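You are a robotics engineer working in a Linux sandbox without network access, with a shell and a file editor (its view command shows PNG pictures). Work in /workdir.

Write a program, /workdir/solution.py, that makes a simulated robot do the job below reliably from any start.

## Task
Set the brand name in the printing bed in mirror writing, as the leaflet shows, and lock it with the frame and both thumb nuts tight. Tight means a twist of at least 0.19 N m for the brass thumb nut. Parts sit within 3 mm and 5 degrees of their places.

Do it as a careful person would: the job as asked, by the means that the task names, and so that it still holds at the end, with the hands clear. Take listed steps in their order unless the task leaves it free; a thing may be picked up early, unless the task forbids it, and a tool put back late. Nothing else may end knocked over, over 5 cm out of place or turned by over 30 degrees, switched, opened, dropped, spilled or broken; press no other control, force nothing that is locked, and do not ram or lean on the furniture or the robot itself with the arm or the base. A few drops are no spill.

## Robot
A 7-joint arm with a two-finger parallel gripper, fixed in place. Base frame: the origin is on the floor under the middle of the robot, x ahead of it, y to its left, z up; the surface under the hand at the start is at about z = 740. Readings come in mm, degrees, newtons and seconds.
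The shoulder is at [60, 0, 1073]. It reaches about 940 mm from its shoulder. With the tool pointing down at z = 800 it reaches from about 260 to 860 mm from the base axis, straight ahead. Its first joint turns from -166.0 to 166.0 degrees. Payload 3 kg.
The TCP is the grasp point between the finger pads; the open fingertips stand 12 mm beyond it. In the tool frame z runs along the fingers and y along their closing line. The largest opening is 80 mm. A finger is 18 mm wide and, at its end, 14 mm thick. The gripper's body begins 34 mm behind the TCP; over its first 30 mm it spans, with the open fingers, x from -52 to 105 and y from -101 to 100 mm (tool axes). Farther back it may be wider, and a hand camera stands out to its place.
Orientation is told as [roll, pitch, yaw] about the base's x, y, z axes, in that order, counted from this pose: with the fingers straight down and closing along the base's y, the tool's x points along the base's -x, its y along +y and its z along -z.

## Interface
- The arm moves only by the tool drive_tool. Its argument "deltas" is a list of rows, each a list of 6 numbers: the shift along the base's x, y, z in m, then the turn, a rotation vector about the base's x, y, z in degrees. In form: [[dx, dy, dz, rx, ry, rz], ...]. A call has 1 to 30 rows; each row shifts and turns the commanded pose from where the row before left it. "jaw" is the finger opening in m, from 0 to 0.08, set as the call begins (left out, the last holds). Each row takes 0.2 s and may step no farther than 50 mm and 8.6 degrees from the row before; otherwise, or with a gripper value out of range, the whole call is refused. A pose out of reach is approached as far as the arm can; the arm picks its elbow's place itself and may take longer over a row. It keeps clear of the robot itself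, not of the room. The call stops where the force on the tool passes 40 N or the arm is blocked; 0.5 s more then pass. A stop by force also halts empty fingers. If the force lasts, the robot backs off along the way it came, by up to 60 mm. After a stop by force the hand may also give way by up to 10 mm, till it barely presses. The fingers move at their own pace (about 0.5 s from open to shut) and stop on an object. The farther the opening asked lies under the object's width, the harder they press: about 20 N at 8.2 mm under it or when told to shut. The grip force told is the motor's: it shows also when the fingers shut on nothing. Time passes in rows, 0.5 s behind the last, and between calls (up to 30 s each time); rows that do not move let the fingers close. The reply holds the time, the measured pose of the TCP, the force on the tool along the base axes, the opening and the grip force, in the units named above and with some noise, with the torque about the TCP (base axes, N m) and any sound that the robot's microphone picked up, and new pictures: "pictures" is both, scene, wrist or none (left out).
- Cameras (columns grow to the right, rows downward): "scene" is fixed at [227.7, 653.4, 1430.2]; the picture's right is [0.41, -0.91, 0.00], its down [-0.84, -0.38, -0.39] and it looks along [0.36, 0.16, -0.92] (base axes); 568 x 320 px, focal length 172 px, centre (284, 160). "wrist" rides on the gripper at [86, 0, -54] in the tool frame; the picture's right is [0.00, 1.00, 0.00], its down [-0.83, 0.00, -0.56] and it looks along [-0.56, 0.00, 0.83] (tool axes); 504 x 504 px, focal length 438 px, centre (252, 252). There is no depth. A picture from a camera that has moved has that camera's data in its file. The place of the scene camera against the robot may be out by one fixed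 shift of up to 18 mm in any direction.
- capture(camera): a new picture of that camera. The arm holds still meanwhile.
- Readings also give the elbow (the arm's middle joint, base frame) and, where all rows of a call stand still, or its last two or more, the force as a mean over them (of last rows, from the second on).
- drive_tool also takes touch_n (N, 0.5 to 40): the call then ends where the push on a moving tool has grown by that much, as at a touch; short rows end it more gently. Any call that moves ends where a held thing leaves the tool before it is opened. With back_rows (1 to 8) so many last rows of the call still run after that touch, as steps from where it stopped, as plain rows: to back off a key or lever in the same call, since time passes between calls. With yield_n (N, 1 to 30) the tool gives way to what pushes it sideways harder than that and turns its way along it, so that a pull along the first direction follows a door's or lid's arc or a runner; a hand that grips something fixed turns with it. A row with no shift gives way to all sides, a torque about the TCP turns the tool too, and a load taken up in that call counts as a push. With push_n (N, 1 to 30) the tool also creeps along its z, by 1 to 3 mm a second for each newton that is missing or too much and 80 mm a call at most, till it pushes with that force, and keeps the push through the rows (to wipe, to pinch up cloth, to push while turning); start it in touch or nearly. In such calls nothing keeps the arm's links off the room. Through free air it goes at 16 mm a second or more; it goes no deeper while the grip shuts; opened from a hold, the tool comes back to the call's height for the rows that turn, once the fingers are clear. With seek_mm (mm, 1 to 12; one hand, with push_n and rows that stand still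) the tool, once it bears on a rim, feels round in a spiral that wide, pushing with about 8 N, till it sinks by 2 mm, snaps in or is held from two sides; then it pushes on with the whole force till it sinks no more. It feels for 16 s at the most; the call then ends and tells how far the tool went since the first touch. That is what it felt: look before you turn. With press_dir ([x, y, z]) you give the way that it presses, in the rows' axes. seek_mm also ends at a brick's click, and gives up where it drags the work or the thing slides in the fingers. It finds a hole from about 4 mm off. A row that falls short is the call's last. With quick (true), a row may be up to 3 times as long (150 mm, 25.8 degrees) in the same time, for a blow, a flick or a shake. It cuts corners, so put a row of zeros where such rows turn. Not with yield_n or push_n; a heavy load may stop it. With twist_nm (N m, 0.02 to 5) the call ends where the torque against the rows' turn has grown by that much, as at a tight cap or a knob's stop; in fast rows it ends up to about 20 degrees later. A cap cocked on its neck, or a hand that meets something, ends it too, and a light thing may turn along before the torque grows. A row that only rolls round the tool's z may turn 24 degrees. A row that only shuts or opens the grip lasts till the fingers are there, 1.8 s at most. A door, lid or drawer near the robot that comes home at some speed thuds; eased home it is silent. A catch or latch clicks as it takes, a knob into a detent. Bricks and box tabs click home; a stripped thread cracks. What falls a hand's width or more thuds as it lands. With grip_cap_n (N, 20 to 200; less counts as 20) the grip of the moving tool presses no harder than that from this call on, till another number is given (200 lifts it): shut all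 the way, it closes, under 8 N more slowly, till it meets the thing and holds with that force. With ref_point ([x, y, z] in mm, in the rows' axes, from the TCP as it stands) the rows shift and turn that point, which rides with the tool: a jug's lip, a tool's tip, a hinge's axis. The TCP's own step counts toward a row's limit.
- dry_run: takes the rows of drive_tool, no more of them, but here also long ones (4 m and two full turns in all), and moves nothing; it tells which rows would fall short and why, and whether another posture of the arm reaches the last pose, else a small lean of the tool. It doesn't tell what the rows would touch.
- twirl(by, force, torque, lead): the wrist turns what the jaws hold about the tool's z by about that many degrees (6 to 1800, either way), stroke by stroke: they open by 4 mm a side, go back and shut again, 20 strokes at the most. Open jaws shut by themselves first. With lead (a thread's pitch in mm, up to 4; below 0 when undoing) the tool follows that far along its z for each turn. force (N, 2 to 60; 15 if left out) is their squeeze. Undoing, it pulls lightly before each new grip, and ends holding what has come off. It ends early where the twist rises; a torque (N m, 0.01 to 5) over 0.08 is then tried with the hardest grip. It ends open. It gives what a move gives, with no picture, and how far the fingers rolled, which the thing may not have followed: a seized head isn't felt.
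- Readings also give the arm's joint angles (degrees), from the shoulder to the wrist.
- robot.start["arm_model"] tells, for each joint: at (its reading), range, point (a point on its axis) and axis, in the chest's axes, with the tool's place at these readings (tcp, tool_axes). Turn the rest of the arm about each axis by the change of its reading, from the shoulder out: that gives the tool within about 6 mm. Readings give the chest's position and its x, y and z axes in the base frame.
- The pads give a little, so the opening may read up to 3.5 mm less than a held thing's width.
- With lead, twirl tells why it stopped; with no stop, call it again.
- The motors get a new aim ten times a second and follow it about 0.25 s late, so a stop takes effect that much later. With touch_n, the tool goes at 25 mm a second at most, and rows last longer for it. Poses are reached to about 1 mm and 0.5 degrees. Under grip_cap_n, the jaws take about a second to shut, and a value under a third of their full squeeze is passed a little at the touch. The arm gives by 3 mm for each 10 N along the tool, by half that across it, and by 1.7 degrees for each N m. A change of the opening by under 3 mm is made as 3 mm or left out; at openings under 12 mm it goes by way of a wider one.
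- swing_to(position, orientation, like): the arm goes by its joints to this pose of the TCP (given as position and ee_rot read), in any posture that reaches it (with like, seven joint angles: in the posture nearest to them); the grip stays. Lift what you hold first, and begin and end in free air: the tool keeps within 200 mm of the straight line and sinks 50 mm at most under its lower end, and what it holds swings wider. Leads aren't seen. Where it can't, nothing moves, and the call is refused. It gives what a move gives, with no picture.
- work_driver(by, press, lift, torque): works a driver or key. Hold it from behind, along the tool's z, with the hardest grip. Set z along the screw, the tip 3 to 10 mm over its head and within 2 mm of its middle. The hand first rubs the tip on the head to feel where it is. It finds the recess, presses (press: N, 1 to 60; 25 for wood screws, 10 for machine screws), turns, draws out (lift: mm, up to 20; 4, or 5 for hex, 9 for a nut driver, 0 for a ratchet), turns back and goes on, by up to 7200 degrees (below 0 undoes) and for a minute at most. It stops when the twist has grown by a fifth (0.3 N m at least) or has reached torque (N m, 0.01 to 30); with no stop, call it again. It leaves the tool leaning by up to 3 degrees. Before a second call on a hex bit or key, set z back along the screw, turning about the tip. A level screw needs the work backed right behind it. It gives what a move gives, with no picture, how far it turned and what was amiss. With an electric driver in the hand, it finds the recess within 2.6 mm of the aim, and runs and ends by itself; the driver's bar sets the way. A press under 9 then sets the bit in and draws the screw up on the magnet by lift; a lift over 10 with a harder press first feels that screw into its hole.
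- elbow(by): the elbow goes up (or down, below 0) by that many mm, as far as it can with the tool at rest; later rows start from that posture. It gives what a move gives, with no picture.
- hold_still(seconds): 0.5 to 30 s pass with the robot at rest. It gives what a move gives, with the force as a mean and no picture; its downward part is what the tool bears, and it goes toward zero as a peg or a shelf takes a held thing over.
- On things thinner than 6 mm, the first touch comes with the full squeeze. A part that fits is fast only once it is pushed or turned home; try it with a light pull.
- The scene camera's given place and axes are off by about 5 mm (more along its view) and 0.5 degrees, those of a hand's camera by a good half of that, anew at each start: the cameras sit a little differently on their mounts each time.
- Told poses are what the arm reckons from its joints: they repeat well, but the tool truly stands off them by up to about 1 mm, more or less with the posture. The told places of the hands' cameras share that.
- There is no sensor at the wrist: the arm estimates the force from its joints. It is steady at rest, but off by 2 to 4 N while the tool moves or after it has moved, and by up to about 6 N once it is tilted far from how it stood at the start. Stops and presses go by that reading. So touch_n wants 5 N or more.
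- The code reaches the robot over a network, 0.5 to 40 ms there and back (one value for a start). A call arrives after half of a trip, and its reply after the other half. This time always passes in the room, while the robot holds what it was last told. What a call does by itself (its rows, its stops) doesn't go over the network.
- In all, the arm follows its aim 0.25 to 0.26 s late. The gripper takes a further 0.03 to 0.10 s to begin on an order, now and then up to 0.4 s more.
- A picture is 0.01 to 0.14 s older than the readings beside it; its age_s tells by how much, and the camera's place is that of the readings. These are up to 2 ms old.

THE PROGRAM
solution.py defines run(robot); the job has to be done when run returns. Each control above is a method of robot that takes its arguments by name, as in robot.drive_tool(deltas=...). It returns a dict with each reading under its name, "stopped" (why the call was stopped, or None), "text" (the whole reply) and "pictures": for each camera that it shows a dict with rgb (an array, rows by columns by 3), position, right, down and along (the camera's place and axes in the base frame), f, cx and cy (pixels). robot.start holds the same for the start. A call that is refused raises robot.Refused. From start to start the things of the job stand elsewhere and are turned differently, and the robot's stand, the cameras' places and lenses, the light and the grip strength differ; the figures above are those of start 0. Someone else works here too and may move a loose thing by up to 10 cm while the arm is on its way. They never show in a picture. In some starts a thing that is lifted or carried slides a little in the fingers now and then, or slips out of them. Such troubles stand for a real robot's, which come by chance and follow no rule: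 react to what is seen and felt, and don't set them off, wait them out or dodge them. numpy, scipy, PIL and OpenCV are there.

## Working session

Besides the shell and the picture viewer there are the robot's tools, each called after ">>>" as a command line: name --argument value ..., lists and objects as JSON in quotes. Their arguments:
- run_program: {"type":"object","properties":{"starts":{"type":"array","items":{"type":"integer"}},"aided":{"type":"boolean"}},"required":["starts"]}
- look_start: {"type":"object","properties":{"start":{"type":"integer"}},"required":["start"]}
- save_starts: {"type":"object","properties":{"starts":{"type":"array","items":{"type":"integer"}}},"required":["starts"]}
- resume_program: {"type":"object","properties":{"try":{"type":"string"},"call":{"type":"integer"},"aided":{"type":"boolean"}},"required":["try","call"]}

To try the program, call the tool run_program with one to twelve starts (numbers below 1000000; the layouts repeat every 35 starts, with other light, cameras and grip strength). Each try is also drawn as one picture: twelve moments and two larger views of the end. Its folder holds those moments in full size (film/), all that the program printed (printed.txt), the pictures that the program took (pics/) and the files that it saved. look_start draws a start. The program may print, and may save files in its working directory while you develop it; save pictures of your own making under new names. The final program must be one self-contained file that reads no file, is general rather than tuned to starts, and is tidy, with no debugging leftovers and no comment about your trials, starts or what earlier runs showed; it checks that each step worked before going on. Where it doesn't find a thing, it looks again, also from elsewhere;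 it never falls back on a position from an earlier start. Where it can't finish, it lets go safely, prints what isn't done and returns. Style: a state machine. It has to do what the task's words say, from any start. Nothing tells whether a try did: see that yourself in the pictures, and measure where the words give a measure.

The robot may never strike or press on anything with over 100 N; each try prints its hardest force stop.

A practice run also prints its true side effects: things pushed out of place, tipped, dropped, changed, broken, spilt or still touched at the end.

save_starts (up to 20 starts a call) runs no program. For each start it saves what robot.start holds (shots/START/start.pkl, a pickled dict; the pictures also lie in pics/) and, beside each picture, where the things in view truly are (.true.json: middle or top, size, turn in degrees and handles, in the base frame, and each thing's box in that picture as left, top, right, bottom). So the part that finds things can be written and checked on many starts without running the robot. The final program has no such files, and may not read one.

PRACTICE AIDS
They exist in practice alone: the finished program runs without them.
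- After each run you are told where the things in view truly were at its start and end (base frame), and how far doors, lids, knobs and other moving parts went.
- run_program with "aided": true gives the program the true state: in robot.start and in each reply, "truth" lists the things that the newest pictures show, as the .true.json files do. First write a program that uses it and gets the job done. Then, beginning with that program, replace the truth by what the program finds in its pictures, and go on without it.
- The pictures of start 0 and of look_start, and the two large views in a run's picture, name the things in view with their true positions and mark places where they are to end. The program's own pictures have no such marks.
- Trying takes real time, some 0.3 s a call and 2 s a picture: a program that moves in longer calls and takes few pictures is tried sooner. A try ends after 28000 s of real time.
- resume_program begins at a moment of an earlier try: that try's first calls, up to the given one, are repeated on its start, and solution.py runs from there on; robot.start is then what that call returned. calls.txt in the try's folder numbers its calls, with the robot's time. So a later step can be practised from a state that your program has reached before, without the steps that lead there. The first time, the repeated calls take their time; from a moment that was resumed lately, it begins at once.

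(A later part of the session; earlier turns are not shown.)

```bash
cd /workdir; cat src/p4_arm.py; cat src/p5_scene.py
```

```text
# ---------------------------------------------------------------------------------------------
# The arm
# ---------------------------------------------------------------------------------------------

class Arm:
    """Drives the hand through poses, and keeps track of the pose that was commanded last."""

    ROWS_PER_CALL = 30

    def __init__(self, robot):
        self.robot = robot
        self.reading = robot.start
        self.aim = self.hand
        model = robot.start["arm_model"]
        joints, tcp = np.array(model["point"]), np.array(model["tcp"])
        self.shoulder = joints[1] + robot.start["chest position"]
        self.span = norm(joints[3] - joints[1]) + norm(joints[5] - joints[3])
        self.tool_length = abs((tcp - joints[5]) @ model["axis"][6])
        self.wrist_offset = np.sqrt(norm(tcp - joints[5]) ** 2 - self.tool_length ** 2)
        self.roll_middle, self.roll_range = np.mean(model["range"][6]), np.ptp(model["range"][6])

    @property
    def hand(self):
        return hand_pose(self.reading)

    @property
    def opening(self):
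        return self.reading["grip_width"]

    def bearing(self, point):
        return np.degrees(np.arctan2(point[1] - self.shoulder[1], point[0] - self.shoulder[0]))

    def wrist(self, hand):
        """Where the wrist joint is at this pose, with the elbow up."""
        toward = apply(inv(hand), self.shoulder)[:2]
        return apply(hand, [*(self.wrist_offset * toward / norm(toward)), self.tool_length])

    def spare_reach(self, hand):
        """How much farther the arm could stretch at this pose."""
        return self.span - norm(self.wrist(hand) - self.shoulder)

    def spare_roll(self, hand):
        """How much farther the last joint could turn at this pose, with the elbow up."""
        x, y, _ = -apply(inv(hand), self.shoulder)
        return self.roll_range / 2 - abs(wrap(np.degrees(np.arctan2(y, x)) - self.roll_middle))

    def reaches(self, hand, spare_reach=3.0, spare_roll=12.0):
        return self.spare_reach(hand) > spare_reach and self.spare_roll(hand) > spare_roll

    def line(self, start, goal, step=40.0, turn_step=7.5):
        """Poses from start to goal, turning the way round that the last joint allows."""
        yaws, leans = [], []
        for end in (start, goal):
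            middle = self.bearing(end[:3, 3]) - self.roll_middle
            yaws.append(middle + wrap(yaw_of(end) - middle))
            leans.append(pose(yaw=-yaws[-1]) @ end)
        shift, turn, lean = goal[:3, 3] - start[:3, 3], yaws[1] - yaws[0], turn_between(*leans)
        count = int(max(norm(shift) / step, np.hypot(turn, norm(lean)) / turn_step)) + 1
        poses = []
        for share in np.arange(1, count + 1) / count:
            here = pose(yaw=yaws[0] + share * turn) @ nudge([0, 0, 0, *(share * lean)]) @ leans[0]
            here[:3, 3] = start[:3, 3] + share * shift
            poses.append(here)
        return poses

    def follow(self, poses, picture=False, **options):
        """Drives through the poses; gives whether the hand got to the last one unstopped."""
        poses = list(poses)
        if picture:
            poses += poses[-1:]
        while poses:
            batch, poses = poses[:self.ROWS_PER_CALL], poses[self.ROWS_PER_CALL:]
            way = [self.aim] + batch
            rows = [[*((second[:3, 3] - first[:3, 3]) / 1000), *turn_between(first, second)]
                    for first, second in zip(way, batch)]
            if picture and not poses:
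                options["pictures"] = "wrist"
            self.reading = self.robot.drive_tool(deltas=np.array(rows).tolist(), **options)
            miss = step_between(batch[-1], self.hand)
            if self.reading["stopped"] or norm(miss[:3]) > 4.0 or norm(miss[3:]) > 2.5:
                self.aim = self.hand
                return False
            self.aim = batch[-1]
        # The joints stick a little, so the aim is reckoned halfway to where the hand is.
        self.aim = self.aim @ nudge(miss / 2)
        return True

    def move(self, goal, step=40.0, **options):
        return self.follow(self.line(self.aim, goal, step), **options)

    def settle(self, goal, point):
        """Corrects the hand's pose until this point of the hand frame is level with its goal."""
        for _ in range(8):
            self.move(goal)
            if (norm((apply(self.hand, point) - apply(goal, point))[:2]) < 0.3
                    and abs(turn_between(self.hand, goal)[2]) < 0.3):
                break

    def feel(self, goal, force=7.0):
        """Moves slowly toward the goal; gives whether something was touched on the way."""
        return not self.move(goal, step=4.0, touch_n=force)

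    def jiggle(self, sway, force):
        """Presses down lightly while the hand sways by this much in x, y and yaw."""
        turns = np.radians(np.arange(0, 721, 45))
        middle = self.aim
        self.follow([middle @ pose(sway[0] * np.sin(turn / 2), sway[1] * np.sin(turn), 0,
                                   sway[2] * np.sin(1.5 * turn)) for turn in turns], push_n=force)
        self.aim = raised(middle, self.hand[2, 3] - middle[2, 3])

    def set_jaw(self, opening, **options):
        self.follow([self.aim], jaw=opening / 1000, **options)

    def roll(self, by):
        """Turns the hand about its own axis, which the arm does in long rows."""
        turns = np.linspace(0, by, int(abs(by) / 23) + 2)[1:]
        return self.follow([self.aim @ pose(yaw=turn) for turn in turns])

    def roll_to(self, angle):
        """Turns the last joint to this angle from the middle of its range."""
        return self.roll(self.reading["joint angles"][6] - self.roll_middle - angle)

    def stroke(self, end):
        """Screws on what the fingers hold; gives whether they slid, which its knurls betray."""
        self.move(raised(self.aim, -0.7 * THREAD_PITCH))
        self.roll_to(end)
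        openings = [self.opening]
        for _ in range(2):
            self.roll(-10)
            openings.append(self.opening)
        return np.ptp(openings) > 0.35

    def twist(self, opening):
        """Grips and screws on a little; gives the torque that goes as the fingers open again."""
        self.set_jaw(0.0)
        self.roll(-5)
        loaded = self.reading["moment"][2]
        self.set_jaw(opening)
        return loaded - self.reading["moment"][2]


# ---------------------------------------------------------------------------------------------
# What stands on the table, and room for the hand
# ---------------------------------------------------------------------------------------------

HAND_BOXES = [box(46, 101, 34, 100, x=6), box(34, 24, 34, 100, x=-74),
              box(52, 52, 100, 160), box(75, 75, 160, 290)]
WRIST_RADIUS = 65.0


def filled(boxes, spacing=(5.0, 5.0, 10.0)):
    """A grid of points through each of the boxes."""
    grids = [np.meshgrid(*(np.linspace(a, b, int(np.ceil((b - a) / step)) + 1)
                           for a, b, step in zip(low, high, spacing))) for low, high in boxes]
    return np.vstack([np.stack(grid, -1).reshape(-1, 3) for grid in grids])


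def gap(boxes, place, points, enough=30.0):
    """The least distance from the points to the boxes at this pose, up to what is enough."""
    local = apply(inv(place), points)
    local = local[((local > np.min(boxes, (0, 1)) - enough)
                   & (local < np.max(boxes, (0, 1)) + enough)).all(1)]
    return min(norm(np.maximum(np.maximum(low - local, local - high), 0), axis=1).min(initial=enough)
               for low, high in boxes)


def lowest(boxes, place):
    return apply(place, corners(boxes))[:, 2].min()


class Scene:
    """The poses of the known things, and the space that other things may take up."""

    LEVELS = np.arange(4.0, 125.0, 10.0)

    def __init__(self, table):
        self.table = table
        self.bed = self.leaflet = None
        self.loose = {}             # parts, in the base frame
        self.seated = {}            # parts, in the bed's frame
        self.area = np.empty((0, 2))    # points that are known to be on the table
        self.cells = self.votes = None
        self.clutter = np.empty((0, 3))

    def things(self, without=None):
        things = [(BED, self.bed), (LEAFLET, self.leaflet)]
        things += [(SHAPES[name], place) for name, place in self.loose.items() if name != without]
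        things += [(SHAPES[name], self.bed @ place) for name, place in self.seated.items()]
        return [(shape, place) for shape, place in things if place is not None]

    def among_seated(self, shape, place=np.eye(4), without=None):
        """The shape, at this pose in the bed's frame, with the seated parts hiding some of it."""
        return shape.behind([np.sort(apply(inv(place) @ seat, part), axis=0)
                             for name, seat in self.seated.items() if name != without
                             for part in SHAPES[name].boxes])

    def stands(self, place):
        """Whether a part at this pose stands upright on the table."""
        return tilt_of(place) < 8.0 and abs(place[2, 3] - self.table) < 2.5

    def known_points(self, without=None):
        return np.vstack([np.empty((0, 3))] + [apply(place, filled(shape.boxes))
                                               for shape, place in self.things(without)])

    def carve(self, view):
        """Narrows down the space of the unknown things by one more view."""
        if self.cells is None:
            steps = np.arange(-700.0, 701.0, 5.0)
            grid = np.meshgrid(steps, self.LEVELS, steps, indexing="xy")
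            self.cells = self.bed[:3, 3] + np.stack([grid[0], grid[2], grid[1]], -1)
            self.votes = np.zeros(self.cells.shape[:-1])
        feet = np.vstack([apply(place, corners(shape.boxes)) for shape, place in self.things()])
        self.area = np.vstack([self.area, feet[feet[:, 2] < self.table + 10, :2]])
        votes = clutter_votes(view, self.things())
        self.votes += [sample(votes, view.project(level), cv2.INTER_NEAREST) for level in self.cells]
        taken = self.votes > 1.2
        for under, over in zip(taken, taken[1:]):
            over &= cv2.dilate(under.astype(np.uint8), np.ones((3, 3))) > 0
        self.clutter = self.cells[taken]

    def seen_bare(self, points):
        """Whether the bare table has been seen at all of these points."""
        rows, columns = np.int32(np.round((points - self.cells[0, 0, 0])[:, :2] / 5.0)).T
        return (self.votes[0][rows, columns] < -50).all()


# ---------------------------------------------------------------------------------------------
# Planning grasps and ways
# ---------------------------------------------------------------------------------------------

# The hand's pose in the part's frame, the width gripped, the opening to come with, how much deeper
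# the fingers should get if they can, and whether the part can be set into the bed with this grasp.
Grasp = namedtuple("Grasp", "hand width opening sink sets")

JAW_PLAY = 12.0                 # how much wider than a part the fingers open
CARRY_HEIGHT = 52.0             # over the table: above any loose part and the letters in the bed
HOVER = 70.0
MOST_TILT = 55.0
PAD = filled([box(FINGER_HALF_WIDTH - 1, 0, 1 - FINGER_TIP, 7)], (2.0, 1.0, 2.0))

# For each part: the height in the bed's frame where it may first catch, the height where the
# hand can let go of it, and how far it is swayed in x, y and yaw to get it down.
ENTRIES = {**dict.fromkeys(BRAND, (BED_TOP, POCKET_FLOOR, (0.3, 1.2, 1.0))),
           "frame": (POCKET_FLOOR + GLYPH_TOP, FRAME_SEAT + 4, (1.0, 1.2, 0.6)),
           **dict.fromkeys(NUTS, (STUD_TOP + 1, NUT_START, (1.5, 1.5, 0.0)))}


def setting_grasps(name):
    """The grasps from straight above that can set a part into the bed, each with its cost."""
    def grasp(hand, width, sink=0):
        return Grasp(hand, width, width + JAW_PLAY, sink, True)

    if name in BRAND:
        aside = max(0.0, FINGER_HALF_WIDTH + 2.5 - WIDTH[name] / 2)
        for flip, yaw in itertools.product((0, 180) if name in SYMMETRIC else (0,), (180, 0)):
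            yield grasp(pose(yaw=flip) @ pose(-aside, 0, 27, yaw), BODY_LENGTH), 0 if yaw else 4
    elif name in NUTS:
        for yaw in range(0, 360, 20):
            yield grasp(pose(0, 0, FINGER_TIP + 2, yaw), 2 * NUT_RADIUS), 0
    else:
        for yaw, x in itertools.product((0, 180), (-16, -28, 0, 14)):
            yield grasp(pose(yaw=yaw) @ pose(x, 0, FINGER_TIP + 1), FRAME_WIDTH, 4), abs(x + 16) / 5


def pinches(faces, heights):
    """Hand poses all round the closing line, with the width met and the share of pad on it.

    Each pair of faces is told by its half breadth, bottom, top and width; the widest comes first.
    """
    for pitch, height, back in itertools.product(np.arange(0, 360, 7.5), heights, (3, 7, 12, 17)):
        hand = pose(z=height, pitch=pitch) @ pose(z=back)
        x, _, z = apply(hand, PAD).T
        for half, bottom, top, width in faces:
            inside = np.min([half - abs(x), z - bottom, top - z], 0)
            if inside.max() > -2.5:
                if (inside > 0).mean() >= 0.2:
                    yield hand, width, (inside > 0).mean()
                break


def moving_grasps(name):
    """The grasps from any side that serve to move or to turn a part, each with its cost."""
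    if name == "frame":
        plate = (FRAME_LENGTH - WINDOW_LENGTH) / 2
        for yaw, side, pitch in itertools.product((90, 270), (-1, 1), range(-40, 41, 10)):
            tips = pose(side * (FRAME_LENGTH - plate) / 2, 0, 1, yaw, pitch)
            hand = tips @ pose(z=FINGER_TIP + FINGER_HALF_WIDTH * abs(np.tan(np.radians(pitch))))
            yield Grasp(hand, plate, plate + JAW_PLAY, 7, False), 20 + abs(pitch) / 4
        return
    if name in NUTS:
        sides = [(range(0, 360, 15), [(6, NUT_COLLAR, NUT_HEIGHT, 2 * NUT_RADIUS)], (6, 9))]
    else:
        half = WIDTH[name] / 2
        sides = [((0, 180), [(half, 0, FOOT_TOP, FOOT_LENGTH), (half, 0, BODY_TOP, BODY_LENGTH)],
                  (6, 21, 25)), ((90, 270), [(BODY_LENGTH / 2, 0, BODY_TOP, 2 * half)], (10, 20))]
    for yaws, faces, heights in sides:
        for hand, width, share in pinches(faces, heights):
            # A block far away is taken askew if need be; it turns straight as the fingers shut.
            askews = (0, -12, 12, -24, 24) if name in BRAND and 20 < tilt_of(hand) < 50 else (0,)
            for yaw, askew in itertools.product(yaws, askews):
                opening = width + JAW_PLAY + 0.75 * abs(askew)
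                yield (Grasp(pose(yaw=yaw + askew) @ hand, width, opening, 0, False),
                       20 + 20 * max(0.0, 0.6 - share) + abs(askew) / 2)


def over_table(hand, opening, table):
    """Whether the fingers and the hand's body are clear of the table."""
    return (tilt_of(hand) <= MOST_TILT and lowest(finger_boxes(opening), hand) > table - 1.0
            and lowest(HAND_BOXES, hand) > table + 3.0)


def landing(name, held, opening):
    """The held part's pose on a table at height 0, as near to upright as the hand allows."""
    axis = np.cross(inv(held)[:3, 2], [0, 0, 1]) + [1e-6, 0, 0]
    for lean in np.arange(max(0.0, tilt_of(held) - MOST_TILT), 180.0, 2.0):
        place = nudge([0, 0, 0, *(lean * axis / norm(axis))])
        place[2, 3] = -apply(place, SHAPES[name].outline)[:, 2].min()
        if over_table(place @ inv(held), opening, 0.0):
            return place
    return np.eye(4)


def seats_of(name):
    """The poses in the bed's frame that a part may end in."""
    if name in BRAND:
        index = BRAND.index(name)
        spare = POCKET_LENGTH - sum(WIDTH.values())
        x = (POCKET_LENGTH / 2 - sum(WIDTH[letter] for letter in BRAND[:index]) - WIDTH[name] / 2
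             - spare * (0.2 + 0.075 * index))
        return [pose(x, 0, POCKET_FLOOR, yaw) for yaw in ((0, 180) if name in SYMMETRIC else (0,))]
    if name in NUTS:
        x = STUD_X if name == NUTS[0] else -STUD_X
        return [pose(x, 0, NUT_SEAT, yaw) for yaw in range(0, 360, 20)]
    return [pose(0, 0, FRAME_SEAT, yaw) for yaw in (0, 180)]


class Planner:
    def __init__(self, arm, scene):
        self.arm, self.scene = arm, scene
        self.failed = []            # poses that the hand didn't get to

    def room(self, hand, points):
        """The room that the hand's body and the wrist have at this pose."""
        wrist = self.arm.wrist(hand)
        return min(gap(HAND_BOXES, hand, points), wrist[2] - self.scene.table - WRIST_RADIUS,
                   norm(points - wrist, axis=1).min(initial=1000) - WRIST_RADIUS)

    def feasible(self, hand, spare_reach=3.0):
        """Whether the arm gets there; leaning sideways, the last joint needs more to spare."""
        sideways = abs(hand[:3, 2] @ pose(yaw=self.arm.bearing(hand[:3, 3]))[:3, 1])
        return (self.arm.reaches(hand, spare_reach, 12 + 100 * max(0.0, sideways - 0.3))
                and not any(norm(step_between(hand, other)) < 12 for other in self.failed))

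    def seat_for(self, name, held):
        """The seat that the part can be set into, held like this, or None; best mid-range."""
        if name in NUTS and (norm(held[:2, 3]) > 2.0 or tilt_of(held) > 3.0):
            return None
        seats = [seat for seat in seats_of(name)
                 if self.arm.reaches(self.scene.bed @ seat @ inv(held), spare_roll=20)]
        return max(seats, default=None,
                   key=lambda seat: self.arm.spare_roll(self.scene.bed @ seat @ inv(held)))

    def best_grasp(self, name, place, grasps):
        """The best of these grasps for the part at this pose, and its cost; or None."""
        scene, options = self.scene, []
        for grasp, cost in grasps:
            hand = place @ grasp.hand
            if (over_table(hand, grasp.opening, scene.table) and abs(hand[2, 1]) < 0.5
                    and self.feasible(hand)
                    and (not grasp.sets or self.seat_for(name, inv(grasp.hand)) is not None)):
                cost += tilt_of(hand) / 4 + max(0.0, 15 - self.arm.spare_reach(hand))
                cost += norm(turn_between(self.arm.aim, hand)) / 100
                options.append((cost, len(options), grasp))
        best, least, known = None, 250.0, scene.known_points(without=name)
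        for cost, _, grasp in sorted(options):
            if cost < least and not grasp.sets:
                cost += max(0.0, tilt_of(landing(name, inv(grasp.hand), grasp.opening)) - 6)
            hands = [place @ grasp.hand @ pose(z=back) for back in (0, HOVER / 2)]
            for points, weight in ((known, 1.0), (scene.clutter, 0.4)):
                if cost < least:
                    body = min(self.room(hand, points) for hand in hands)
                    fingers = min(gap(finger_boxes(grasp.opening), hand, points) for hand in hands)
                    cost += weight * (300 * max(0.0, 1 - body / 10) ** 2
                                      + 60 * max(0.0, 1 - fingers / 4) ** 2)
            if cost < least:
                best, least = grasp, cost
        return best, least

    def free_place(self, name, held, opening):
        """A pose on the bare table for the held part, where it can be taken afresh; or None."""
        scene, shape = self.scene, SHAPES[name]
        points = np.vstack([scene.known_points(without=name), scene.clutter])
        area = cv2.convexHull(scene.area.astype(np.float32))
        lean, now = landing(name, held, opening), self.arm.aim @ held
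        spots = [scene.bed @ pose(x, y, 0, yaw) for x in range(-400, 401, 20)
                 for y in range(-240, 241, 20) for yaw in range(0, 360, 20)]
        spots.sort(key=lambda spot: apart(spot, now) + 0.5 * norm(turn_between(now, spot @ lean)))
        low, high = apply(lean, shape.outline).min(0), apply(lean, shape.outline).max(0)
        for margin in (25.0, 12.0, 4.0):
            ground = filled([[(*low[:2] - margin, 0), (*high[:2] + margin, 0)]])
            middle = np.clip(corners([np.array([low, high])]), -50, 50)
            for spot in spots:
                hand = spot @ lean @ inv(held)
                if (scene.seen_bare(apply(spot, ground))
                        and all(cv2.pointPolygonTest(area, point, False) >= 0
                                for point in apply(spot, middle)[:, :2])
                        and self.feasible(hand, 10) and self.arm.reaches(raised(spot, 25), 30, -90)
                        and gap(shape.boxes, spot @ lean, points) > margin
                        and all(self.room(hand @ pose(z=back), points) > 10 for back in (0, HOVER))
                        and gap(finger_boxes(opening), hand, points) > 8
                        and self.best_grasp(name, spot, setting_grasps(name))[1] < 10):
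                    return spot @ lean
        return None

    def way(self, goal, opening, load):
        """Poses up, across at the least clear height, and down; load is (shape, pose in hand)."""
        arm, scene = self.arm, self.scene
        points = np.vstack([scene.known_points(), scene.clutter])
        fingers = finger_boxes(opening)

        def clear(hand):
            bulks = [(fingers, hand)] + [(shape.boxes, hand @ held) for shape, held in load]
            return (arm.spare_reach(hand) > 2 and lowest(HAND_BOXES, hand) > scene.table + 40
                    and self.room(hand, points) > 12
                    and all(lowest(*bulk) > scene.table + CARRY_HEIGHT - 3
                            and gap(*bulk, points) > 5 for bulk in bulks))

        def drawn_in(hand, by):
            return nudge([*(-by * pose(yaw=arm.bearing(hand[:3, 3]))[:3, 0]), 0, 0, 0]) @ hand

        for lift, inward in sorted(itertools.product(range(0, 300, 15), (0, 60, 130)),
                                   key=lambda each: each[0] + each[1] / 2):
            height = min(arm.aim[2, 3], goal[2, 3]) + lift
            first, last = (raised(end, max(0.0, height - end[2, 3])) for end in (arm.aim, goal))
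            stops = [first, drawn_in(first, inward), drawn_in(last, inward), last]
            across = [hand for leg in zip(stops, stops[1:]) for hand in arm.line(*leg, 20, 7.5)]
            if all(clear(hand) for hand in across):
                stops = [arm.aim, *stops, goal]
                return [hand for leg in zip(stops, stops[1:])
                        for hand in arm.line(*leg, 25.0 if load else 40.0)]
        return None
```

```bash
cd /workdir; cat src/p6_job.py
```

```text
# ---------------------------------------------------------------------------------------------
# The job
# ---------------------------------------------------------------------------------------------

TABLE_HEIGHT = 740.0            # roughly; it is felt once the bed is found
FULL_OPENING = 80.0
TIGHT = 0.19                    # N m
NUT_GRIP = 30.0                 # N; with it the fingers slide at well over that twist
NUT_STROKES = 18
STEPS = (*BRAND, "frame", *NUTS)
TRIES_PER_STEP = 16


class State(enum.Enum):
    FIND_BED = enum.auto()
    FIND_LEAFLET = enum.auto()
    CALIBRATE = enum.auto()
    SURVEY = enum.auto()
    CHOOSE = enum.auto()
    LOCATE = enum.auto()
    PICK = enum.auto()
    SHIFT = enum.auto()
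    SET = enum.auto()
    TIGHTEN = enum.auto()
    INSPECT = enum.auto()
    RECOVER = enum.auto()
    GIVE_UP = enum.auto()
    WITHDRAW = enum.auto()
    DONE = enum.auto()


class Setback(Exception):
    """A step didn't go as planned; it may be tried again."""


class Job:
    """The state machine. Each state is the method of its name, which gives the next state."""

    def __init__(self, robot):
        self.robot = robot
        self.arm = Arm(robot)
        self.camera = Camera(robot.start)
        self.scene = Scene(TABLE_HEIGHT)
        self.planner = Planner(self.arm, self.scene)
        self.calibrated = False
        self.part = None            # the name of the part being worked on
        self.grasp = None
        self.held = None            # its pose in the hand frame, while it is held
        self.tries = Counter()
        self.tight = set()
        self.trouble = None

    def run(self, state=State.FIND_BED):
        while state is not State.DONE:
            try:
                state = getattr(self, state.name.lower())()
            except (Setback, self.robot.Refused) as setback:
                self.trouble = str(setback)
                state = State.DONE if state in (State.GIVE_UP, State.WITHDRAW) else State.RECOVER

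    def open_steps(self):
        return [name for name in STEPS
                if name not in self.scene.seated or name in NUTS and name not in self.tight]

    # Moving and looking

    def view(self):
        held = None if self.held is None else apply(self.held, corners(SHAPES[self.part].boxes))
        return View(self.arm.reading, self.camera, held)

    def travel(self, goal, **options):
        load = [] if self.held is None else [(SHAPES[self.part], self.held)]
        way = self.planner.way(goal, self.arm.opening, load)
        if way is None:
            raise Setback("there is no clear way for the hand")
        if not self.arm.follow(way, **options):
            raise Setback("the arm was stopped on its way")

    def look_at(self, target, distance, yaws, pitches=(20, 10, 0, -10, -20, -30)):
        """A view of the target from the first of these attitudes that has room, or None."""
        points = np.vstack([self.scene.known_points(), self.scene.clutter])
        for pitch, yaw in itertools.product(pitches, yaws):
            hand = pose(yaw=yaw, pitch=pitch)
            hand[:3, 3] = target - apply(hand @ self.camera.mount, [0, -0.05 * distance, distance])
            if (self.arm.reaches(hand, 10, 20) and self.scene.room(hand, points) > 25
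                    and gap(finger_boxes(FULL_OPENING), hand, points) > 25
                    and norm(hand[:2, 3] - self.arm.shoulder[:2]) > 240):
                self.travel(hand, picture=True, jaw=FULL_OPENING / 1000)
                return self.view()
        return None

    def observe(self, views):
        """Notes the loose parts that the views show; gives their names."""
        scene, fits = self.scene, {}
        blocks = [found for view in views for found in find_blocks(view, scene.table)]
        for letter, found in sorted(blocks, key=lambda each: each[1].matched):
            if letter not in scene.seated and found.matched > 0.65:
                fits[letter] = found.pose
        nuts = [found for view in views for found in find_nuts(view, scene.table)]
        for found in sorted(nuts, key=lambda each: -each.matched):
            free = [nut for nut in NUTS if nut not in scene.seated and nut not in fits]
            taken = [fits.get(nut) for nut in NUTS if nut in fits]
            taken += [scene.bed @ scene.seated[nut] for nut in NUTS if nut in scene.seated]
            if free and all(apart(found.pose, other) > 20 for other in taken):
                fits[min(free, key=lambda nut: apart(scene.loose[nut], found.pose)
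                         if nut in scene.loose else 20)] = found.pose
        if "frame" not in scene.seated and (self.part == "frame" or "frame" not in scene.loose):
            found = None
            if "frame" in scene.loose:
                found = fit(views, SHAPES["frame"], scene.loose["frame"], (3, 3, 3, 3, 1, 1))
            if found is None or found.matched < 0.6:
                found = find_frame(views, scene.table)
            if found is not None and found.matched > 0.6 and found.shown > 0.4:
                fits["frame"] = found.pose
        scene.loose.update(fits)
        for view in views:
            scene.carve(view)
        return set(fits)

    def refit_bed(self, view):
        """The bed's pose as it is seen from close by, where the arm's own errors cancel."""
        scene = self.scene
        found = fit([view], scene.among_seated(BED), scene.bed, (1.5, 1.5, 0.1, 0, 0, 0.2))
        if found.matched < 0.4 and found.shown > 0.1:
            raise Setback("the bed isn't where it was")
        return found.pose

    def refit_held(self, view):
        """Sees how the part lies in the fingers, where it may have slid or swung."""
        shape, spread = SHAPES[self.part], (3, 0.5, 3, 1, 5, 1)
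        found = fit_held(view, shape, self.held, spread)
        if found.matched < 0.5:
            guesses = [pose(x, 0, z, 0, pitch) @ self.held for x, z, pitch
                       in itertools.product((-5, 0, 5), (0, -5, -10), (-20, -10, 0, 10, 20))]
            found = max((fit_held(view, shape, guess, spread) for guess in guesses),
                        key=lambda each: each.matched)
        if found.matched < 0.4:
            raise Setback(f"the part '{self.part}' isn't seen in the hand")
        self.held = found.pose

    def seen_seated(self, view, name):
        """The part's pose in the bed's frame if the view shows it in its seat, else None."""
        scene, seat = self.scene, self.scene.seated[name]
        if name in NUTS:
            fits = [fit([view], NUT, scene.bed @ pose(*seat[:2, 3], z), (0.3, 0.3, 2, 0, 0, 0))
                    for z in (NUT_SEAT, NUT_START)]
            found, within = max(fits, key=lambda each: each.matched), (1.5, 1.5, 8.0, 1, 1, 360)
        else:
            shape = FACES.get(name) or scene.among_seated(SHAPES[name], seat, without=name)
            found = fit([view], shape, scene.bed @ seat, (2, 2, 0.1, 0, 0, 2))
            within = (2.2, 2.0, 1.0, 1, 1, 4.0)
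        place = inv(scene.bed) @ found.pose
        if found.matched > 0.55 and any((abs(step_between(seat, place)) < within).all()
                                        for seat in seats_of(name)):
            return place
        return None

    def holds(self):
        return -5.0 < self.arm.opening - self.grasp.width < 2.5

    def let_go(self):
        """Opens the fingers and draws them out."""
        self.held = None
        self.arm.set_jaw(min(FULL_OPENING, self.grasp.width + JAW_PLAY))
        self.arm.feel(self.arm.aim @ pose(z=12), 10.0)
        self.arm.move(self.arm.aim @ pose(z=HOVER - 12), step=20.0)

    # States

    def find_bed(self):
        """Looks round from high up, to both sides of where the hand is."""
        arm, scene = self.arm, self.scene
        arm.move(raised(arm.aim, max(0.0, scene.table + 350 - arm.aim[2, 3])))
        first = arm.bearing(arm.aim[:3, 3])
        for radius, turn in itertools.product((560, 720, 420), (0, 35, -35, 70, -70)):
            target = arm.shoulder * [1, 1, 0] + apply(pose(yaw=first + turn), [radius, 0, scene.table])
            view = self.look_at(target, 470, [first + turn], (10, 0, -10))
            bed = view and find_bed(view, scene.table, scene.among_seated(BED))
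            if bed is not None:
                scene.bed = bed
                return State.INSPECT if self.calibrated else State.FIND_LEAFLET
        raise Setback("the printing bed wasn't found")

    def find_leaflet(self):
        """Finds the leaflet that stands behind the bed, so as to keep clear of it."""
        scene = self.scene
        for distance, x in itertools.product((520, 430), (0, 120, -120)):
            view = self.look_at(apply(scene.bed, [x, 260, 80]), distance, [yaw_of(scene.bed) + 90],
                                (-10, -20))
            scene.leaflet = view and find_leaflet(view, scene.bed)
            if scene.leaflet is not None:
                break
        return State.CALIBRATE

    def calibrate(self):
        """Finds the camera's mount from views of the bed, and feels the bed's height."""
        scene, arm = self.scene, self.arm
        views = [self.look_at(apply(scene.bed, [0, 0, BED_TOP]), 330, [yaw_of(scene.bed) + turn],
                              (10, 0, -10)) for turn in (20, 100, 180)]
        views = [view for view in views if view]
        found = calibrate(views, scene.bed, 4.0) if views else None
        if found is None or found.matched < 0.5:
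            raise Setback("the views of the bed don't agree")
        scene.bed = found.pose
        on_top = scene.bed @ pose(POCKET_LENGTH / 2 + 16, 0, BED_TOP + FINGER_TIP, 180)
        self.travel(raised(on_top, 45), jaw=0.0)
        if arm.feel(raised(on_top, 10)) or not arm.feel(raised(on_top, -10), 5.0):
            raise Setback("the bed's top wasn't felt where it was seen")
        scene.table = scene.bed[2, 3] = arm.hand[2, 3] - FINGER_TIP - BED_TOP
        for x in (60, -100):
            self.travel(scene.bed @ pose(x, 0, 100, 180))
            arm.set_jaw(FULL_OPENING, picture=True)
            views.append(self.view())
        found = calibrate(views, scene.bed, 0.0)
        if found.matched < 0.5:
            raise Setback("the views of the bed don't agree")
        scene.bed, self.calibrated = found.pose, True
        return State.SURVEY

    def survey(self):
        """Looks over the table round the bed, along two rows and from two sides."""
        views = []
        for y, xs, turn in ((110, range(300, -501, -160), 155), (-70, range(-500, 301, 160), 0)):
            for x in xs:
                target = apply(self.scene.bed, [x, y, 15])
                views.append(self.look_at(target, 400, [self.arm.bearing(target) + turn]))
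        self.observe([view for view in views if view])
        return State.CHOOSE

    def choose(self):
        """Takes up the first step that isn't done."""
        if not self.open_steps():
            return State.WITHDRAW
        self.part = self.open_steps()[0]
        self.tries[self.part] += 1
        blocked = self.part in BRAND and "frame" in self.scene.seated
        if blocked or self.tries[self.part] > TRIES_PER_STEP:
            return State.GIVE_UP
        return State.TIGHTEN if self.part in self.scene.seated else State.LOCATE

    def locate(self):
        """Looks at the part, from further sides where it isn't seen or is hard to get at."""
        name, scene, ranked = self.part, self.scene, []
        self.trouble = f"the part '{name}' wasn't found"
        if name not in scene.loose:
            self.tries[name] += 3
            return State.SURVEY
        seen = False
        for turn in (0, 155, 80, -70):
            target = scene.loose[name][:3, 3] + [0, 0, 15]
            view = self.look_at(target, 380 if name == "frame" or turn and not seen else 280,
                                [self.arm.bearing(target) + turn], (10, 20, 0, -10, -20))
            seen |= view is not None and name in self.observe([view])
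            ranked = self.planner.ranked_grasps(name, scene.loose[name]) if seen else []
            if ranked and ranked[0][0] < 30:
                break
        if not seen:
            del scene.loose[name]
            return State.SURVEY
        if not ranked:
            raise Setback(f"the part '{name}' can't be reached")
        self.grasp = ranked[0][1]
        return State.PICK

    def pick(self):
        name, scene, arm, grasp = self.part, self.scene, self.arm, self.grasp
        place = scene.loose[name]
        self.travel(place @ grasp.hand @ pose(z=HOVER), picture=True,
                    jaw=(grasp.width + JAW_PLAY) / 1000)
        spread = {"frame": (2, 2, 1, 1, 0.3, 0.5), **dict.fromkeys(NUTS, (2, 2, 0.1, 0, 0, 0))}
        found = fit([self.view()], SHAPES[name], place, spread.get(name, (2, 2, 0.1, 0, 0, 2)))
        if found.matched < 0.5:
            raise Setback(f"the part '{name}' isn't where it was")
        scene.loose[name] = found.pose
        hand = found.pose @ grasp.hand
        arm.move(hand @ pose(z=HOVER - 10))
        arm.feel(hand @ pose(z=-grasp.sink), 7.0)
        if step_between(hand, arm.hand)[2] > 2.5:
            raise Setback(f"the hand met something over the part '{name}'")
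        arm.set_jaw(0.0)
        if not self.holds():
            raise Setback(f"the part '{name}' wasn't gripped")
        x, _, z, _, pitch, _ = step_between(arm.hand, hand)
        self.held = pose(x, 0, z, 0, pitch) @ inv(grasp.hand)
        del scene.loose[name]
        rise = scene.table + CARRY_HEIGHT + 5 - lowest(SHAPES[name].boxes, found.pose)
        if not arm.move(raised(arm.aim, max(rise, 20.0)), step=15.0, picture=True):
            raise Setback(f"the part '{name}' wasn't lifted")
        self.refit_held(self.view())
        return State.SET if grasp.sets else State.SHIFT

    def shift(self):
        """Puts the part down where it can be taken with a grasp that sets it."""
        name, arm = self.part, self.arm
        place = self.planner.free_place(name, self.held, self.grasp.width + JAW_PLAY)
        if place is None:
            raise Setback(f"there is no free place for the part '{name}'")
        self.travel(raised(place, CARRY_HEIGHT + 5) @ inv(self.held), picture=True)
        self.refit_held(self.view())
        arm.move(raised(place, CARRY_HEIGHT) @ inv(self.held))
        arm.feel(raised(place, -6) @ inv(self.held), 7.0)
        if not self.holds() or lowest(SHAPES[name].boxes, arm.hand @ self.held) > place[2, 3] + 6:
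            raise Setback(f"the part '{name}' wasn't put down")
        self.scene.loose[name] = place
        self.let_go()
        return State.CHOOSE

    def set(self):
        """Lowers the part into its seat by feel, swaying it where it catches."""
        name, scene, arm = self.part, self.scene, self.arm
        seat = self.planner.seat_for(name, self.held)
        if seat is None:
            return State.SHIFT
        mouth, home, sway = ENTRIES[name]
        aside = pose(x=-3.0) if name in BRAND[1:] else pose()
        self.travel(raised(scene.bed @ aside @ seat, CARRY_HEIGHT + 2 - seat[2, 3]) @ inv(self.held),
                    picture=True)
        view = self.view()
        self.refit_held(view)
        if self.planner.seat_for(name, self.held) is None:
            return State.SHIFT
        bed = scene.bed if name == "frame" else self.refit_bed(view)
        hand = bed @ seat @ inv(self.held)
        clearance = mouth + 2 - seat[2, 3]
        arm.feel(raised(bed @ aside @ seat, clearance) @ inv(self.held))
        arm.settle(raised(hand, clearance), self.held[:3, 3])
        for attempt in range(4):
            if attempt:
                arm.jiggle(sway, 6.0)
            arm.feel(raised(arm.aim, hand[2, 3] - 3 - arm.aim[2, 3]))
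            short = (arm.hand @ self.held)[2, 3] - scene.table - home
            if short < 1.8 or not self.holds():
                break
        if short >= 1.8 or name in NUTS and short < -3.0 or not self.holds():
            raise Setback(f"the part '{name}' didn't go into its seat")
        scene.seated[name] = seat
        if name in NUTS:
            return State.TIGHTEN
        self.let_go()
        return State.INSPECT

    def tighten(self):
        """Screws the nut down until the fingers slide on it, and measures the twist it stands."""
        name, scene, arm = self.part, self.scene, self.arm
        self.grasp = Grasp(pose(z=FINGER_TIP + 4), 2 * NUT_RADIUS, 0, True)
        grip = scene.bed @ self.planner.seat_for(name, inv(self.grasp.hand)) @ self.grasp.hand
        opening = self.grasp.width + JAW_PLAY
        if self.held is None:
            self.travel(raised(grip, HOVER), jaw=opening / 1000)
            if arm.feel(grip):
                raise Setback(f"the hand met something over the {name}")
        self.held, self.trouble = None, f"the {name} didn't get tight"
        slides = 0
        for _ in range(NUT_STROKES):
            arm.set_jaw(0.0, grip_cap_n=NUT_GRIP)
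            if not self.holds():
                break
            slides += arm.stroke(end=110)
            arm.set_jaw(opening)
            arm.roll_to(-130)
            arm.move(pose(*grip[:3, 3], yaw_of(arm.aim)))
            if slides >= 3 and max(arm.twist(opening) for _ in range(12)) >= TIGHT:
                self.tight.add(name)
                break
        self.let_go()
        return State.INSPECT

    def inspect(self):
        """Looks at the bed and at all that has been set; what is amiss is an open step again."""
        scene, amiss = self.scene, list(self.scene.seated)
        for turn, pitch in ((90, 5), (110, 15), (70, -5)):
            view = self.look_at(apply(scene.bed, [0, 0, BED_TOP]), 330, [yaw_of(scene.bed) + turn],
                                (pitch, -10, -20))
            if view is None:
                continue
            bed = fit([view], scene.among_seated(BED), scene.bed, (2, 2, 0.1, 0, 0, 1))
            if bed.matched < 0.5:
                return State.FIND_BED
            scene.bed = bed.pose
            for name in list(amiss):
                place = self.seen_seated(view, name)
                if place is not None:
                    amiss.remove(name)
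                    if name in NUTS and place[2, 3] > NUT_SEAT + 1.5:
                        self.tight.discard(name)
            if not amiss:
                break
        for name in amiss:
            self.trouble = f"the part '{name}' isn't in its seat"
            scene.loose[name] = scene.bed @ scene.seated.pop(name)
            self.tight.discard(name)
        return State.CHOOSE

    def recover(self):
        """Gets the hand clear after a setback, and sees what it still holds."""
        name, scene, arm = self.part, self.scene, self.arm
        self.tries[name] += 1
        if self.tries[name] > TRIES_PER_STEP:
            return State.GIVE_UP
        arm.follow([arm.aim] * 2)
        if self.held is not None and not self.holds():
            place = arm.hand @ self.held
            scene.loose[name], self.held = pose(*place[:2, 3], scene.table, yaw_of(place)), None
        if self.held is None:
            arm.set_jaw(min(FULL_OPENING, arm.opening + JAW_PLAY))
            arm.feel(arm.aim @ pose(z=max(0.0, scene.table + 90 - arm.aim[2, 3])), 15.0)
            return State.INSPECT if self.calibrated else State.FIND_BED
        rise = scene.table + CARRY_HEIGHT + 5 - lowest(SHAPES[name].boxes, arm.hand @ self.held)
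        arm.feel(raised(arm.aim, max(0.0, rise)), 15.0)
        return State.SET if self.grasp.sets and self.tries[name] % 3 == 2 else State.SHIFT

    def give_up(self):
        """Sets down what is held, and tells what isn't done."""
        print(f"Not done: {', '.join(self.open_steps())}. Last trouble: {self.trouble}.")
        if self.held is not None:
            drop = lowest(SHAPES[self.part].boxes, self.arm.hand @ self.held) - self.scene.table
            self.arm.feel(raised(self.arm.aim, -drop - 5))
            self.let_go()
        return State.WITHDRAW

    def withdraw(self):
        self.arm.move(raised(self.arm.aim, max(0.0, self.scene.table + 220 - self.arm.aim[2, 3])))
        return State.DONE


def run(robot):
    Job(robot).run()
```

```bash
cd /workdir; cat dbg/log.py; cat build.sh; cat resume.py; cat data.py; cat lg.py; cat pv.py; cat ov.py; cat solution.py | head -20; ls runs | tail -40
```

```text
import pickle as _pickle, time as _time, traceback as _tb, builtins as _b, functools as _ft
_STATES={}
def say(*a):
    with open('say.txt','a') as f: _b.print(f'[{len(ROBOT.log)-1}]',*a,file=f)
def _p(M):
    return '('+' '.join('%.1f'%v for v in M[:3,3])+' | '+' '.join('%.1f'%v for v in Rotation.from_matrix(M[:3,:3]).as_euler('xyz',degrees=True))+')'
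class _Logged:
    def __init__(s,robot):
        s._r=robot; s.start=robot.start; s.Refused=robot.Refused; s.log=[('start',{},s._strip(robot.start))]
    def _strip(s,r):
        r=dict(r); r['pictures']={k:{**v,'rgb':None} for k,v in r.get('pictures',{}).items()}; return r
    def __getattr__(s,name):
        def call(**kw):
            r=getattr(s._r,name)(**kw); s.log.append((name,kw,s._strip(r)))
            if name not in ('drive_tool',): say('   ',name,r['position'],r['grip_width'],{k:v for k,v in r.items() if k in ('fingers rolled','stopped','heard')})
            elif r['stopped'] or r.get('heard'): say('    stop:',('touch' if 'as much as was asked' in (r['stopped'] or '') else (r['stopped'] or '')[:110]),r['position'],r['force'],r['grip_width'],r.get('heard') or '')
            return r
        return call
def _wrap_state(n):
    f=getattr(Job,n)
    def g(self):
        global JOB; JOB=self
        _STATES[len(ROBOT.log)-1,n]=_pickle.dumps(({k:v for k,v in vars(self).items() if k not in ('robot','arm','scene','planner','camera','grasp')},self.grasp and tuple(self.grasp),{k:v for k,v in vars(self.scene).items() if k not in ('cells','votes')},self.camera.told_mount,self.camera.mount,{k:v for k,v in vars(self.arm).items() if k not in ('robot','reading')}))
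        say(n.upper(),self.part or '', 't=%.0f'%self.arm.reading['t'])
        try: r=f(self)
        except Exception as e: say('  !!',type(e).__name__,e); raise
        if n=='locate' and r is State.PICK: say('    grasp',_p(self.grasp.hand),self.grasp[1:],'at',_p(inv(self.scene.bed)@self.scene.loose[self.part]))
        if n=='pick': say('    width',self.arm.opening,'force',self.arm.reading['grip_force'],self.arm.reading['force'])
        if n=='set' and self.part in self.scene.seated: pass
        if n=='calibrate': say('    table %.1f'%self.scene.table,'mount',_p(inv(self.camera.told_mount)@self.camera.mount),'leaflet',self.scene.leaflet is not None)
        if n=='survey': say('    loose',list(self.scene.loose))
        return r
    setattr(Job,n,g)
for _s in State:
    if _s.name not in ('DONE','CHOOSE'): _wrap_state(_s.name.lower())
_LAST=[]
_rh=Job.refit_held
def _refit_held(self,view):
    old=self.held; _rh(self,view); m=_fh(view,SHAPES[self.part],self.held,(.01,)*6); say('    held',_p(self.held),'change',_p(self.held@inv(old)),'m%.2f s%.2f'%m[1:])
Job.refit_held=_refit_held
_fh=fit_held
def fit_held(view,shape,guess,*a):
    r=_fh(view,shape,guess,*a); _LAST[:]=[r]; return r
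_rb=Job.refit_bed
def _refit_bed(self,view):
    old=self.scene.bed; r=_rb(self,view); say('    bed change',_p(inv(old)@r),'m%.2f s%.2f'%_LF[0][1:]); return r
Job.refit_bed=_refit_bed
_ss=Job.seen_seated
def _seen(self,view,name):
    r=_ss(self,view,name); f=_LF[0]
    if r is None or name==self.part: say('    seated',name,'NO' if r is None else 'ok',_p(inv(self.scene.bed@self.scene.seated[name])@f.pose),'m%.2f'%f.matched)
    return r
Job.seen_seated=_seen
_LF=[None]; _fit=fit
def fit(*a,**k):
    r=_LF[0]=_fit(*a,**k); return r
_tw0=Arm.twist
_TW=[]
def _twist(self,*a):
    r=_tw0(self,*a); _TW.append('%.2f'%r)
    if len(_TW)==12: say('    twist',*_TW,ROBOT.log[-2][2]['grip_force']); _TW.clear()
    return r
Arm.twist=_twist
_st0=Arm.stroke
def _stroke(self,**k):
    r=_st0(self,**k); L=[x[2] for x in ROBOT.log[-5:]]; say('    stroke',r,[x['grip_width'] for x in L],[x['moment'][2] for x in L],L[-1]['force'],L[-1]['position'],L[-1]['grip_force']); return r
Arm.stroke=_stroke
_jg=Arm.jiggle
def _jig(self,*a):
    say('    jiggle'); return _jg(self,*a)
Arm.jiggle=_jig
_run=globals().get('run')
def run(robot):
    global ROBOT
    ROBOT=r=_Logged(robot); t=_time.time()
    try: (globals().get('experiment') or _run)(r)
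    except Exception: say(_tb.format_exc()); raise
    finally:
        _pickle.dump(r.log,open('log.pkl','wb')); print('real',round(_time.time()-t),'cpu',round(_time.process_time()),'calls',len(r.log))
        _pickle.dump(_STATES,open('states.pkl','wb'))
        if 'JOB' in globals(): _pickle.dump((JOB.scene.table,JOB.scene.bed,JOB.scene.leaflet,JOB.camera.mount),open('cal.pkl','wb'))
#!/bin/bash
cd /workdir; cat src/p*.py > main.py
if [ "$1" = clean ]; then cp main.py solution.py; else cat main.py dbg/log.py ${1:+dbg/$1.py} > solution.py; fi
python3 -m py_compile solution.py
# python3 resume.py RUN CALL [state] : builds solution.py that goes on from that state
import pickle,sys,base64,os,zlib
run,call=sys.argv[1],int(sys.argv[2]); S=pickle.load(open(f'runs/{run}/states.pkl','rb'))
keys=[k for k in S if k[0]==call and (len(sys.argv)<4 or k[1]==sys.argv[3])]; k=keys[0]; print(k)
import numpy as np
from PIL import Image
start=pickle.load(open(f'runs/{run}/log.pkl','rb'))[0][2]
open('dbg/_resume.py','w').write(f'''
def experiment(robot):
    import base64,zlib
    job_vars,grasp,scene_vars,told,mount,arm_vars=_pickle.loads(zlib.decompress(base64.b64decode({base64.b64encode(zlib.compress(S[k]))!r})))
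    now=robot.start; robot.start=_pickle.loads(base64.b64decode({base64.b64encode(pickle.dumps(start))!r}))
    job=Job(robot); robot.start=job.arm.reading=now
    vars(job).update(job_vars); job.grasp=grasp and Grasp(*grasp); vars(job.scene).update(scene_vars); vars(job.arm).update(arm_vars)
    job.camera.told_mount,job.camera.mount=told,mount
    globals().get('tweak',lambda j:0)(job)
    job.run(State.{(sys.argv[4] if len(sys.argv)>4 else k[1]).upper()})
''')
os.system('./build.sh _resume')
from main import *
import pickle,glob,os,re
def load(run):
    log=pickle.load(open(f'runs/{run}/log.pkl','rb'))
    files=sorted(glob.glob(f'runs/{run}/pics/*_wrist.png')); rs=[r for n,kw,r in log if 'wrist' in r['pictures']]
    for r,f in zip(rs[::-1],files[::-1]): r['pictures']['wrist']['rgb']=cv2.imread(f)[:,:,::-1].copy()
    return log
def truths(log):
    T=[]
    for n,kw,r in log:
        for t in r.get('truth',[]):
            if not any(u['name']==t['name'] and u['centre']==t['centre'] for u in T): T.append(t)
    return T
SURVEYS=sorted(os.path.basename(p) for p in glob.glob('runs/01[01]_start*'))
def survey(run):
    fn=f'v/{run}.pkl'
    log=load(run); cam=Camera(log[0][2])
    pics=[r for n,kw,r in log[1:] if 'wrist' in r['pictures']]
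    V=[View(r,cam) for r in pics]
    if os.path.exists(fn): bed,leaf,cam.mount=pickle.load(open(fn,'rb'))
    else:
        bed=find_bed(V[-17],740.,BED); leaf=find_leaflet(V[-16],bed)
        touch=[r for n,kw,r in log if 'touch_n' in kw][0]; 
        bed=calibrate(V[-15:-12],bed,4).pose; bed[2,3]=touch['position'][2]-34
        bed=calibrate(V[-15:-10],bed,0).pose
        pickle.dump((bed,leaf,cam.mount),open(fn,'wb'))
    class R: start=log[0][2]
    return dict(views=V[-10:],all=V,bed=bed,leaflet=leaf,table=bed[2,3],truth=truths(log),arm=Arm(R),camera=cam)
def scene_of(d):
    sc=Scene(d['table']); sc.bed=d['bed']; sc.leaflet=d['leaflet']; best={}; nuts=[]
    for v in d['views']:
        for l,f in find_blocks(v,sc.table):
            if l not in best or f.matched>best[l].matched: best[l]=f
        for f in find_nuts(v,sc.table):
            if all(apart(f.pose,n)>10 for n in nuts): nuts.append(f.pose)
    sc.loose={l:f.pose for l,f in best.items()}; sc.loose.update(zip(NUTS,nuts)); sc.loose['frame']=find_frame(d['views'],sc.table).pose
    for v in d['views']+d['all'][-15:-12]: sc.carve(v)
    return sc
import pickle,sys,numpy as np
from main import *
run=sys.argv[1]; log=pickle.load(open(f'runs/{run}/log.pkl','rb'))
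try: table,bed,leaf,mount=pickle.load(open(f'runs/{run}/cal.pkl','rb'))
except Exception: bed=np.eye(4)
def p(M): return '('+' '.join('%.1f'%v for v in M[:3,3])+' | '+' '.join('%.1f'%v for v in Rotation.from_matrix(M[:3,:3]).as_euler('xyz',degrees=True))+')'
for a in sys.argv[2:]:
    lo,hi=(map(int,a.split('-')) if '-' in a else (int(a),int(a)))
    for i in range(lo,hi+1):
        n,kw,r=log[i]; D=np.array(kw.get('deltas',[[0]*6])); s=D.sum(0)
        print(i,f"t{r['t']:.1f}",len(D),'d',(bed[:3,:3].T@s[:3]*1000).round(1),s[3:].round(1),{k:v for k,v in kw.items() if k!='deltas'},p(inv(bed)@hand_pose(r)),'F',(bed[:3,:3].T@r['force']).round(1),'M',(bed[:3,:3].T@r['moment']).round(2),'w',r['grip_width'],'STOP' if r['stopped'] else '',[round(x) for x in r['joint angles']] if len(sys.argv)<0 else '')
        ex=[l for l in r['text'].split('\n') if ':' not in l[:45] or l.split(':')[0] not in r]
        if ex: print('     ',str(ex)[:400])
# pv.py RUN:call[,call..] ... : plain wrist pictures
from ov import *
ims=[]
for a in sys.argv[1:]:
    run,calls=a.split(':'); log,cam,bed=opened(run)
    for i in map(int,calls.split(',')):
        im=log[i][2]['pictures']['wrist']['rgb'][::-1,::-1].copy(); cv2.putText(im,f'{run[-7:]}:{i}',(5,20),0,.7,(255,0,0),2); ims.append(im)
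grid(ims,3)
from data import *
import sys
def draw(view,items,scale=2,crop=None):
    im=cv2.resize(np.clip(view.rgb,0,255).astype(np.uint8),None,fx=scale,fy=scale,interpolation=cv2.INTER_CUBIC)
    for shape,P,c in items:
        _,px,_,_,_=projected_edges(view,shape,inv(view.eye)@P,view.whole)
        for u in px: cv2.circle(im,tuple(int(v) for v in (u+0.5)*scale),1,c,-1)
    if crop: im=im[crop[1]*scale:crop[3]*scale,crop[0]*scale:crop[2]*scale]
    return im[::-1,::-1].copy()
def grid(ims,n=4):
    ims=ims+[ims[0]*0]*(-len(ims)%n)
    cv2.imwrite('v/a.png',np.vstack([np.hstack(ims[i:i+n]) for i in range(0,len(ims),n)])[:,:,::-1])
def opened(run):
    log=load(run); cam=Camera(log[0][2]); table,bed,leaf,cam.mount=pickle.load(open(f'runs/{run}/cal.pkl','rb')); return log,cam,bed
def helds(run):
    out={}; part=None
    for l in open(f'runs/{run}/say.txt'):
        m=re.match(r'\[(\d+)\] [A-Z_]+ (.*) t=',l)
        if m: part=m[2]
        m=re.match(r'\[(\d+)\] +held \(([^)]*)\)',l)
        if m: v=[float(x) for x in m[2].replace('|','').split()]; out[int(m[1])]=(part,pose(*v[:3],*v[:2:-1]))
    return out
if __name__=='__main__':
    run=sys.argv[1]; log,cam,bed=opened(run); H=helds(run); ims=[]
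    for i in map(int,sys.argv[2:]):
        v=View(log[i][2],cam)
        ims.append(draw(v,[(SHAPES[H[i][0]],v.hand@H[i][1],(0,255,255))],2,(120,230,384,504)) if i in H and H[i][0]!='frame' else cv2.resize(draw(v,[(SHAPES[H[i][0]],v.hand@H[i][1],(0,255,255))] if i in H else [],2),(528,548),interpolation=cv2.INTER_AREA)); cv2.putText(ims[-1],str(i),(5,20),0,.7,(255,0,0),2)
    grid(ims,3)
"""Sets the brand name in the printing bed in mirror writing and locks it with frame and nuts.

Lengths are in mm, angles in degrees, and a pose is a 4 x 4 matrix in the base frame.

The hand frame lies in the TCP. Its z points from the fingers up to the wrist, its y along the
closing line and its x away from the wrist camera. The frame of a part lies in the middle of its
underside. The bed's y points away from its yellow strip, and a letter's y to the letter's head.
"""
import enum
import itertools
from collections import Counter, namedtuple

import cv2
import numpy as np
from numpy.linalg import inv, norm
from scipy.spatial.transform import Rotation


# ---------------------------------------------------------------------------------------------
# Geometry
005_start4
006_start4
007_start11
008_start8
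009_start8
010_start0
010_start27
011_start18
011_start19
011_start21
011_start25
011_start26
011_start30
011_start32
011_start33
011_start34
011_start4
011_start6
011_start9
012_start21
013_start21
014_start11
015_start11
016_start11
017_start0
017_start19
017_start22
017_start27
017_start30
017_start32
017_start33
017_start34
017_start4
017_start6
017_start8
017_start9
018_start11
019_start11
020_start0
021_start0
```

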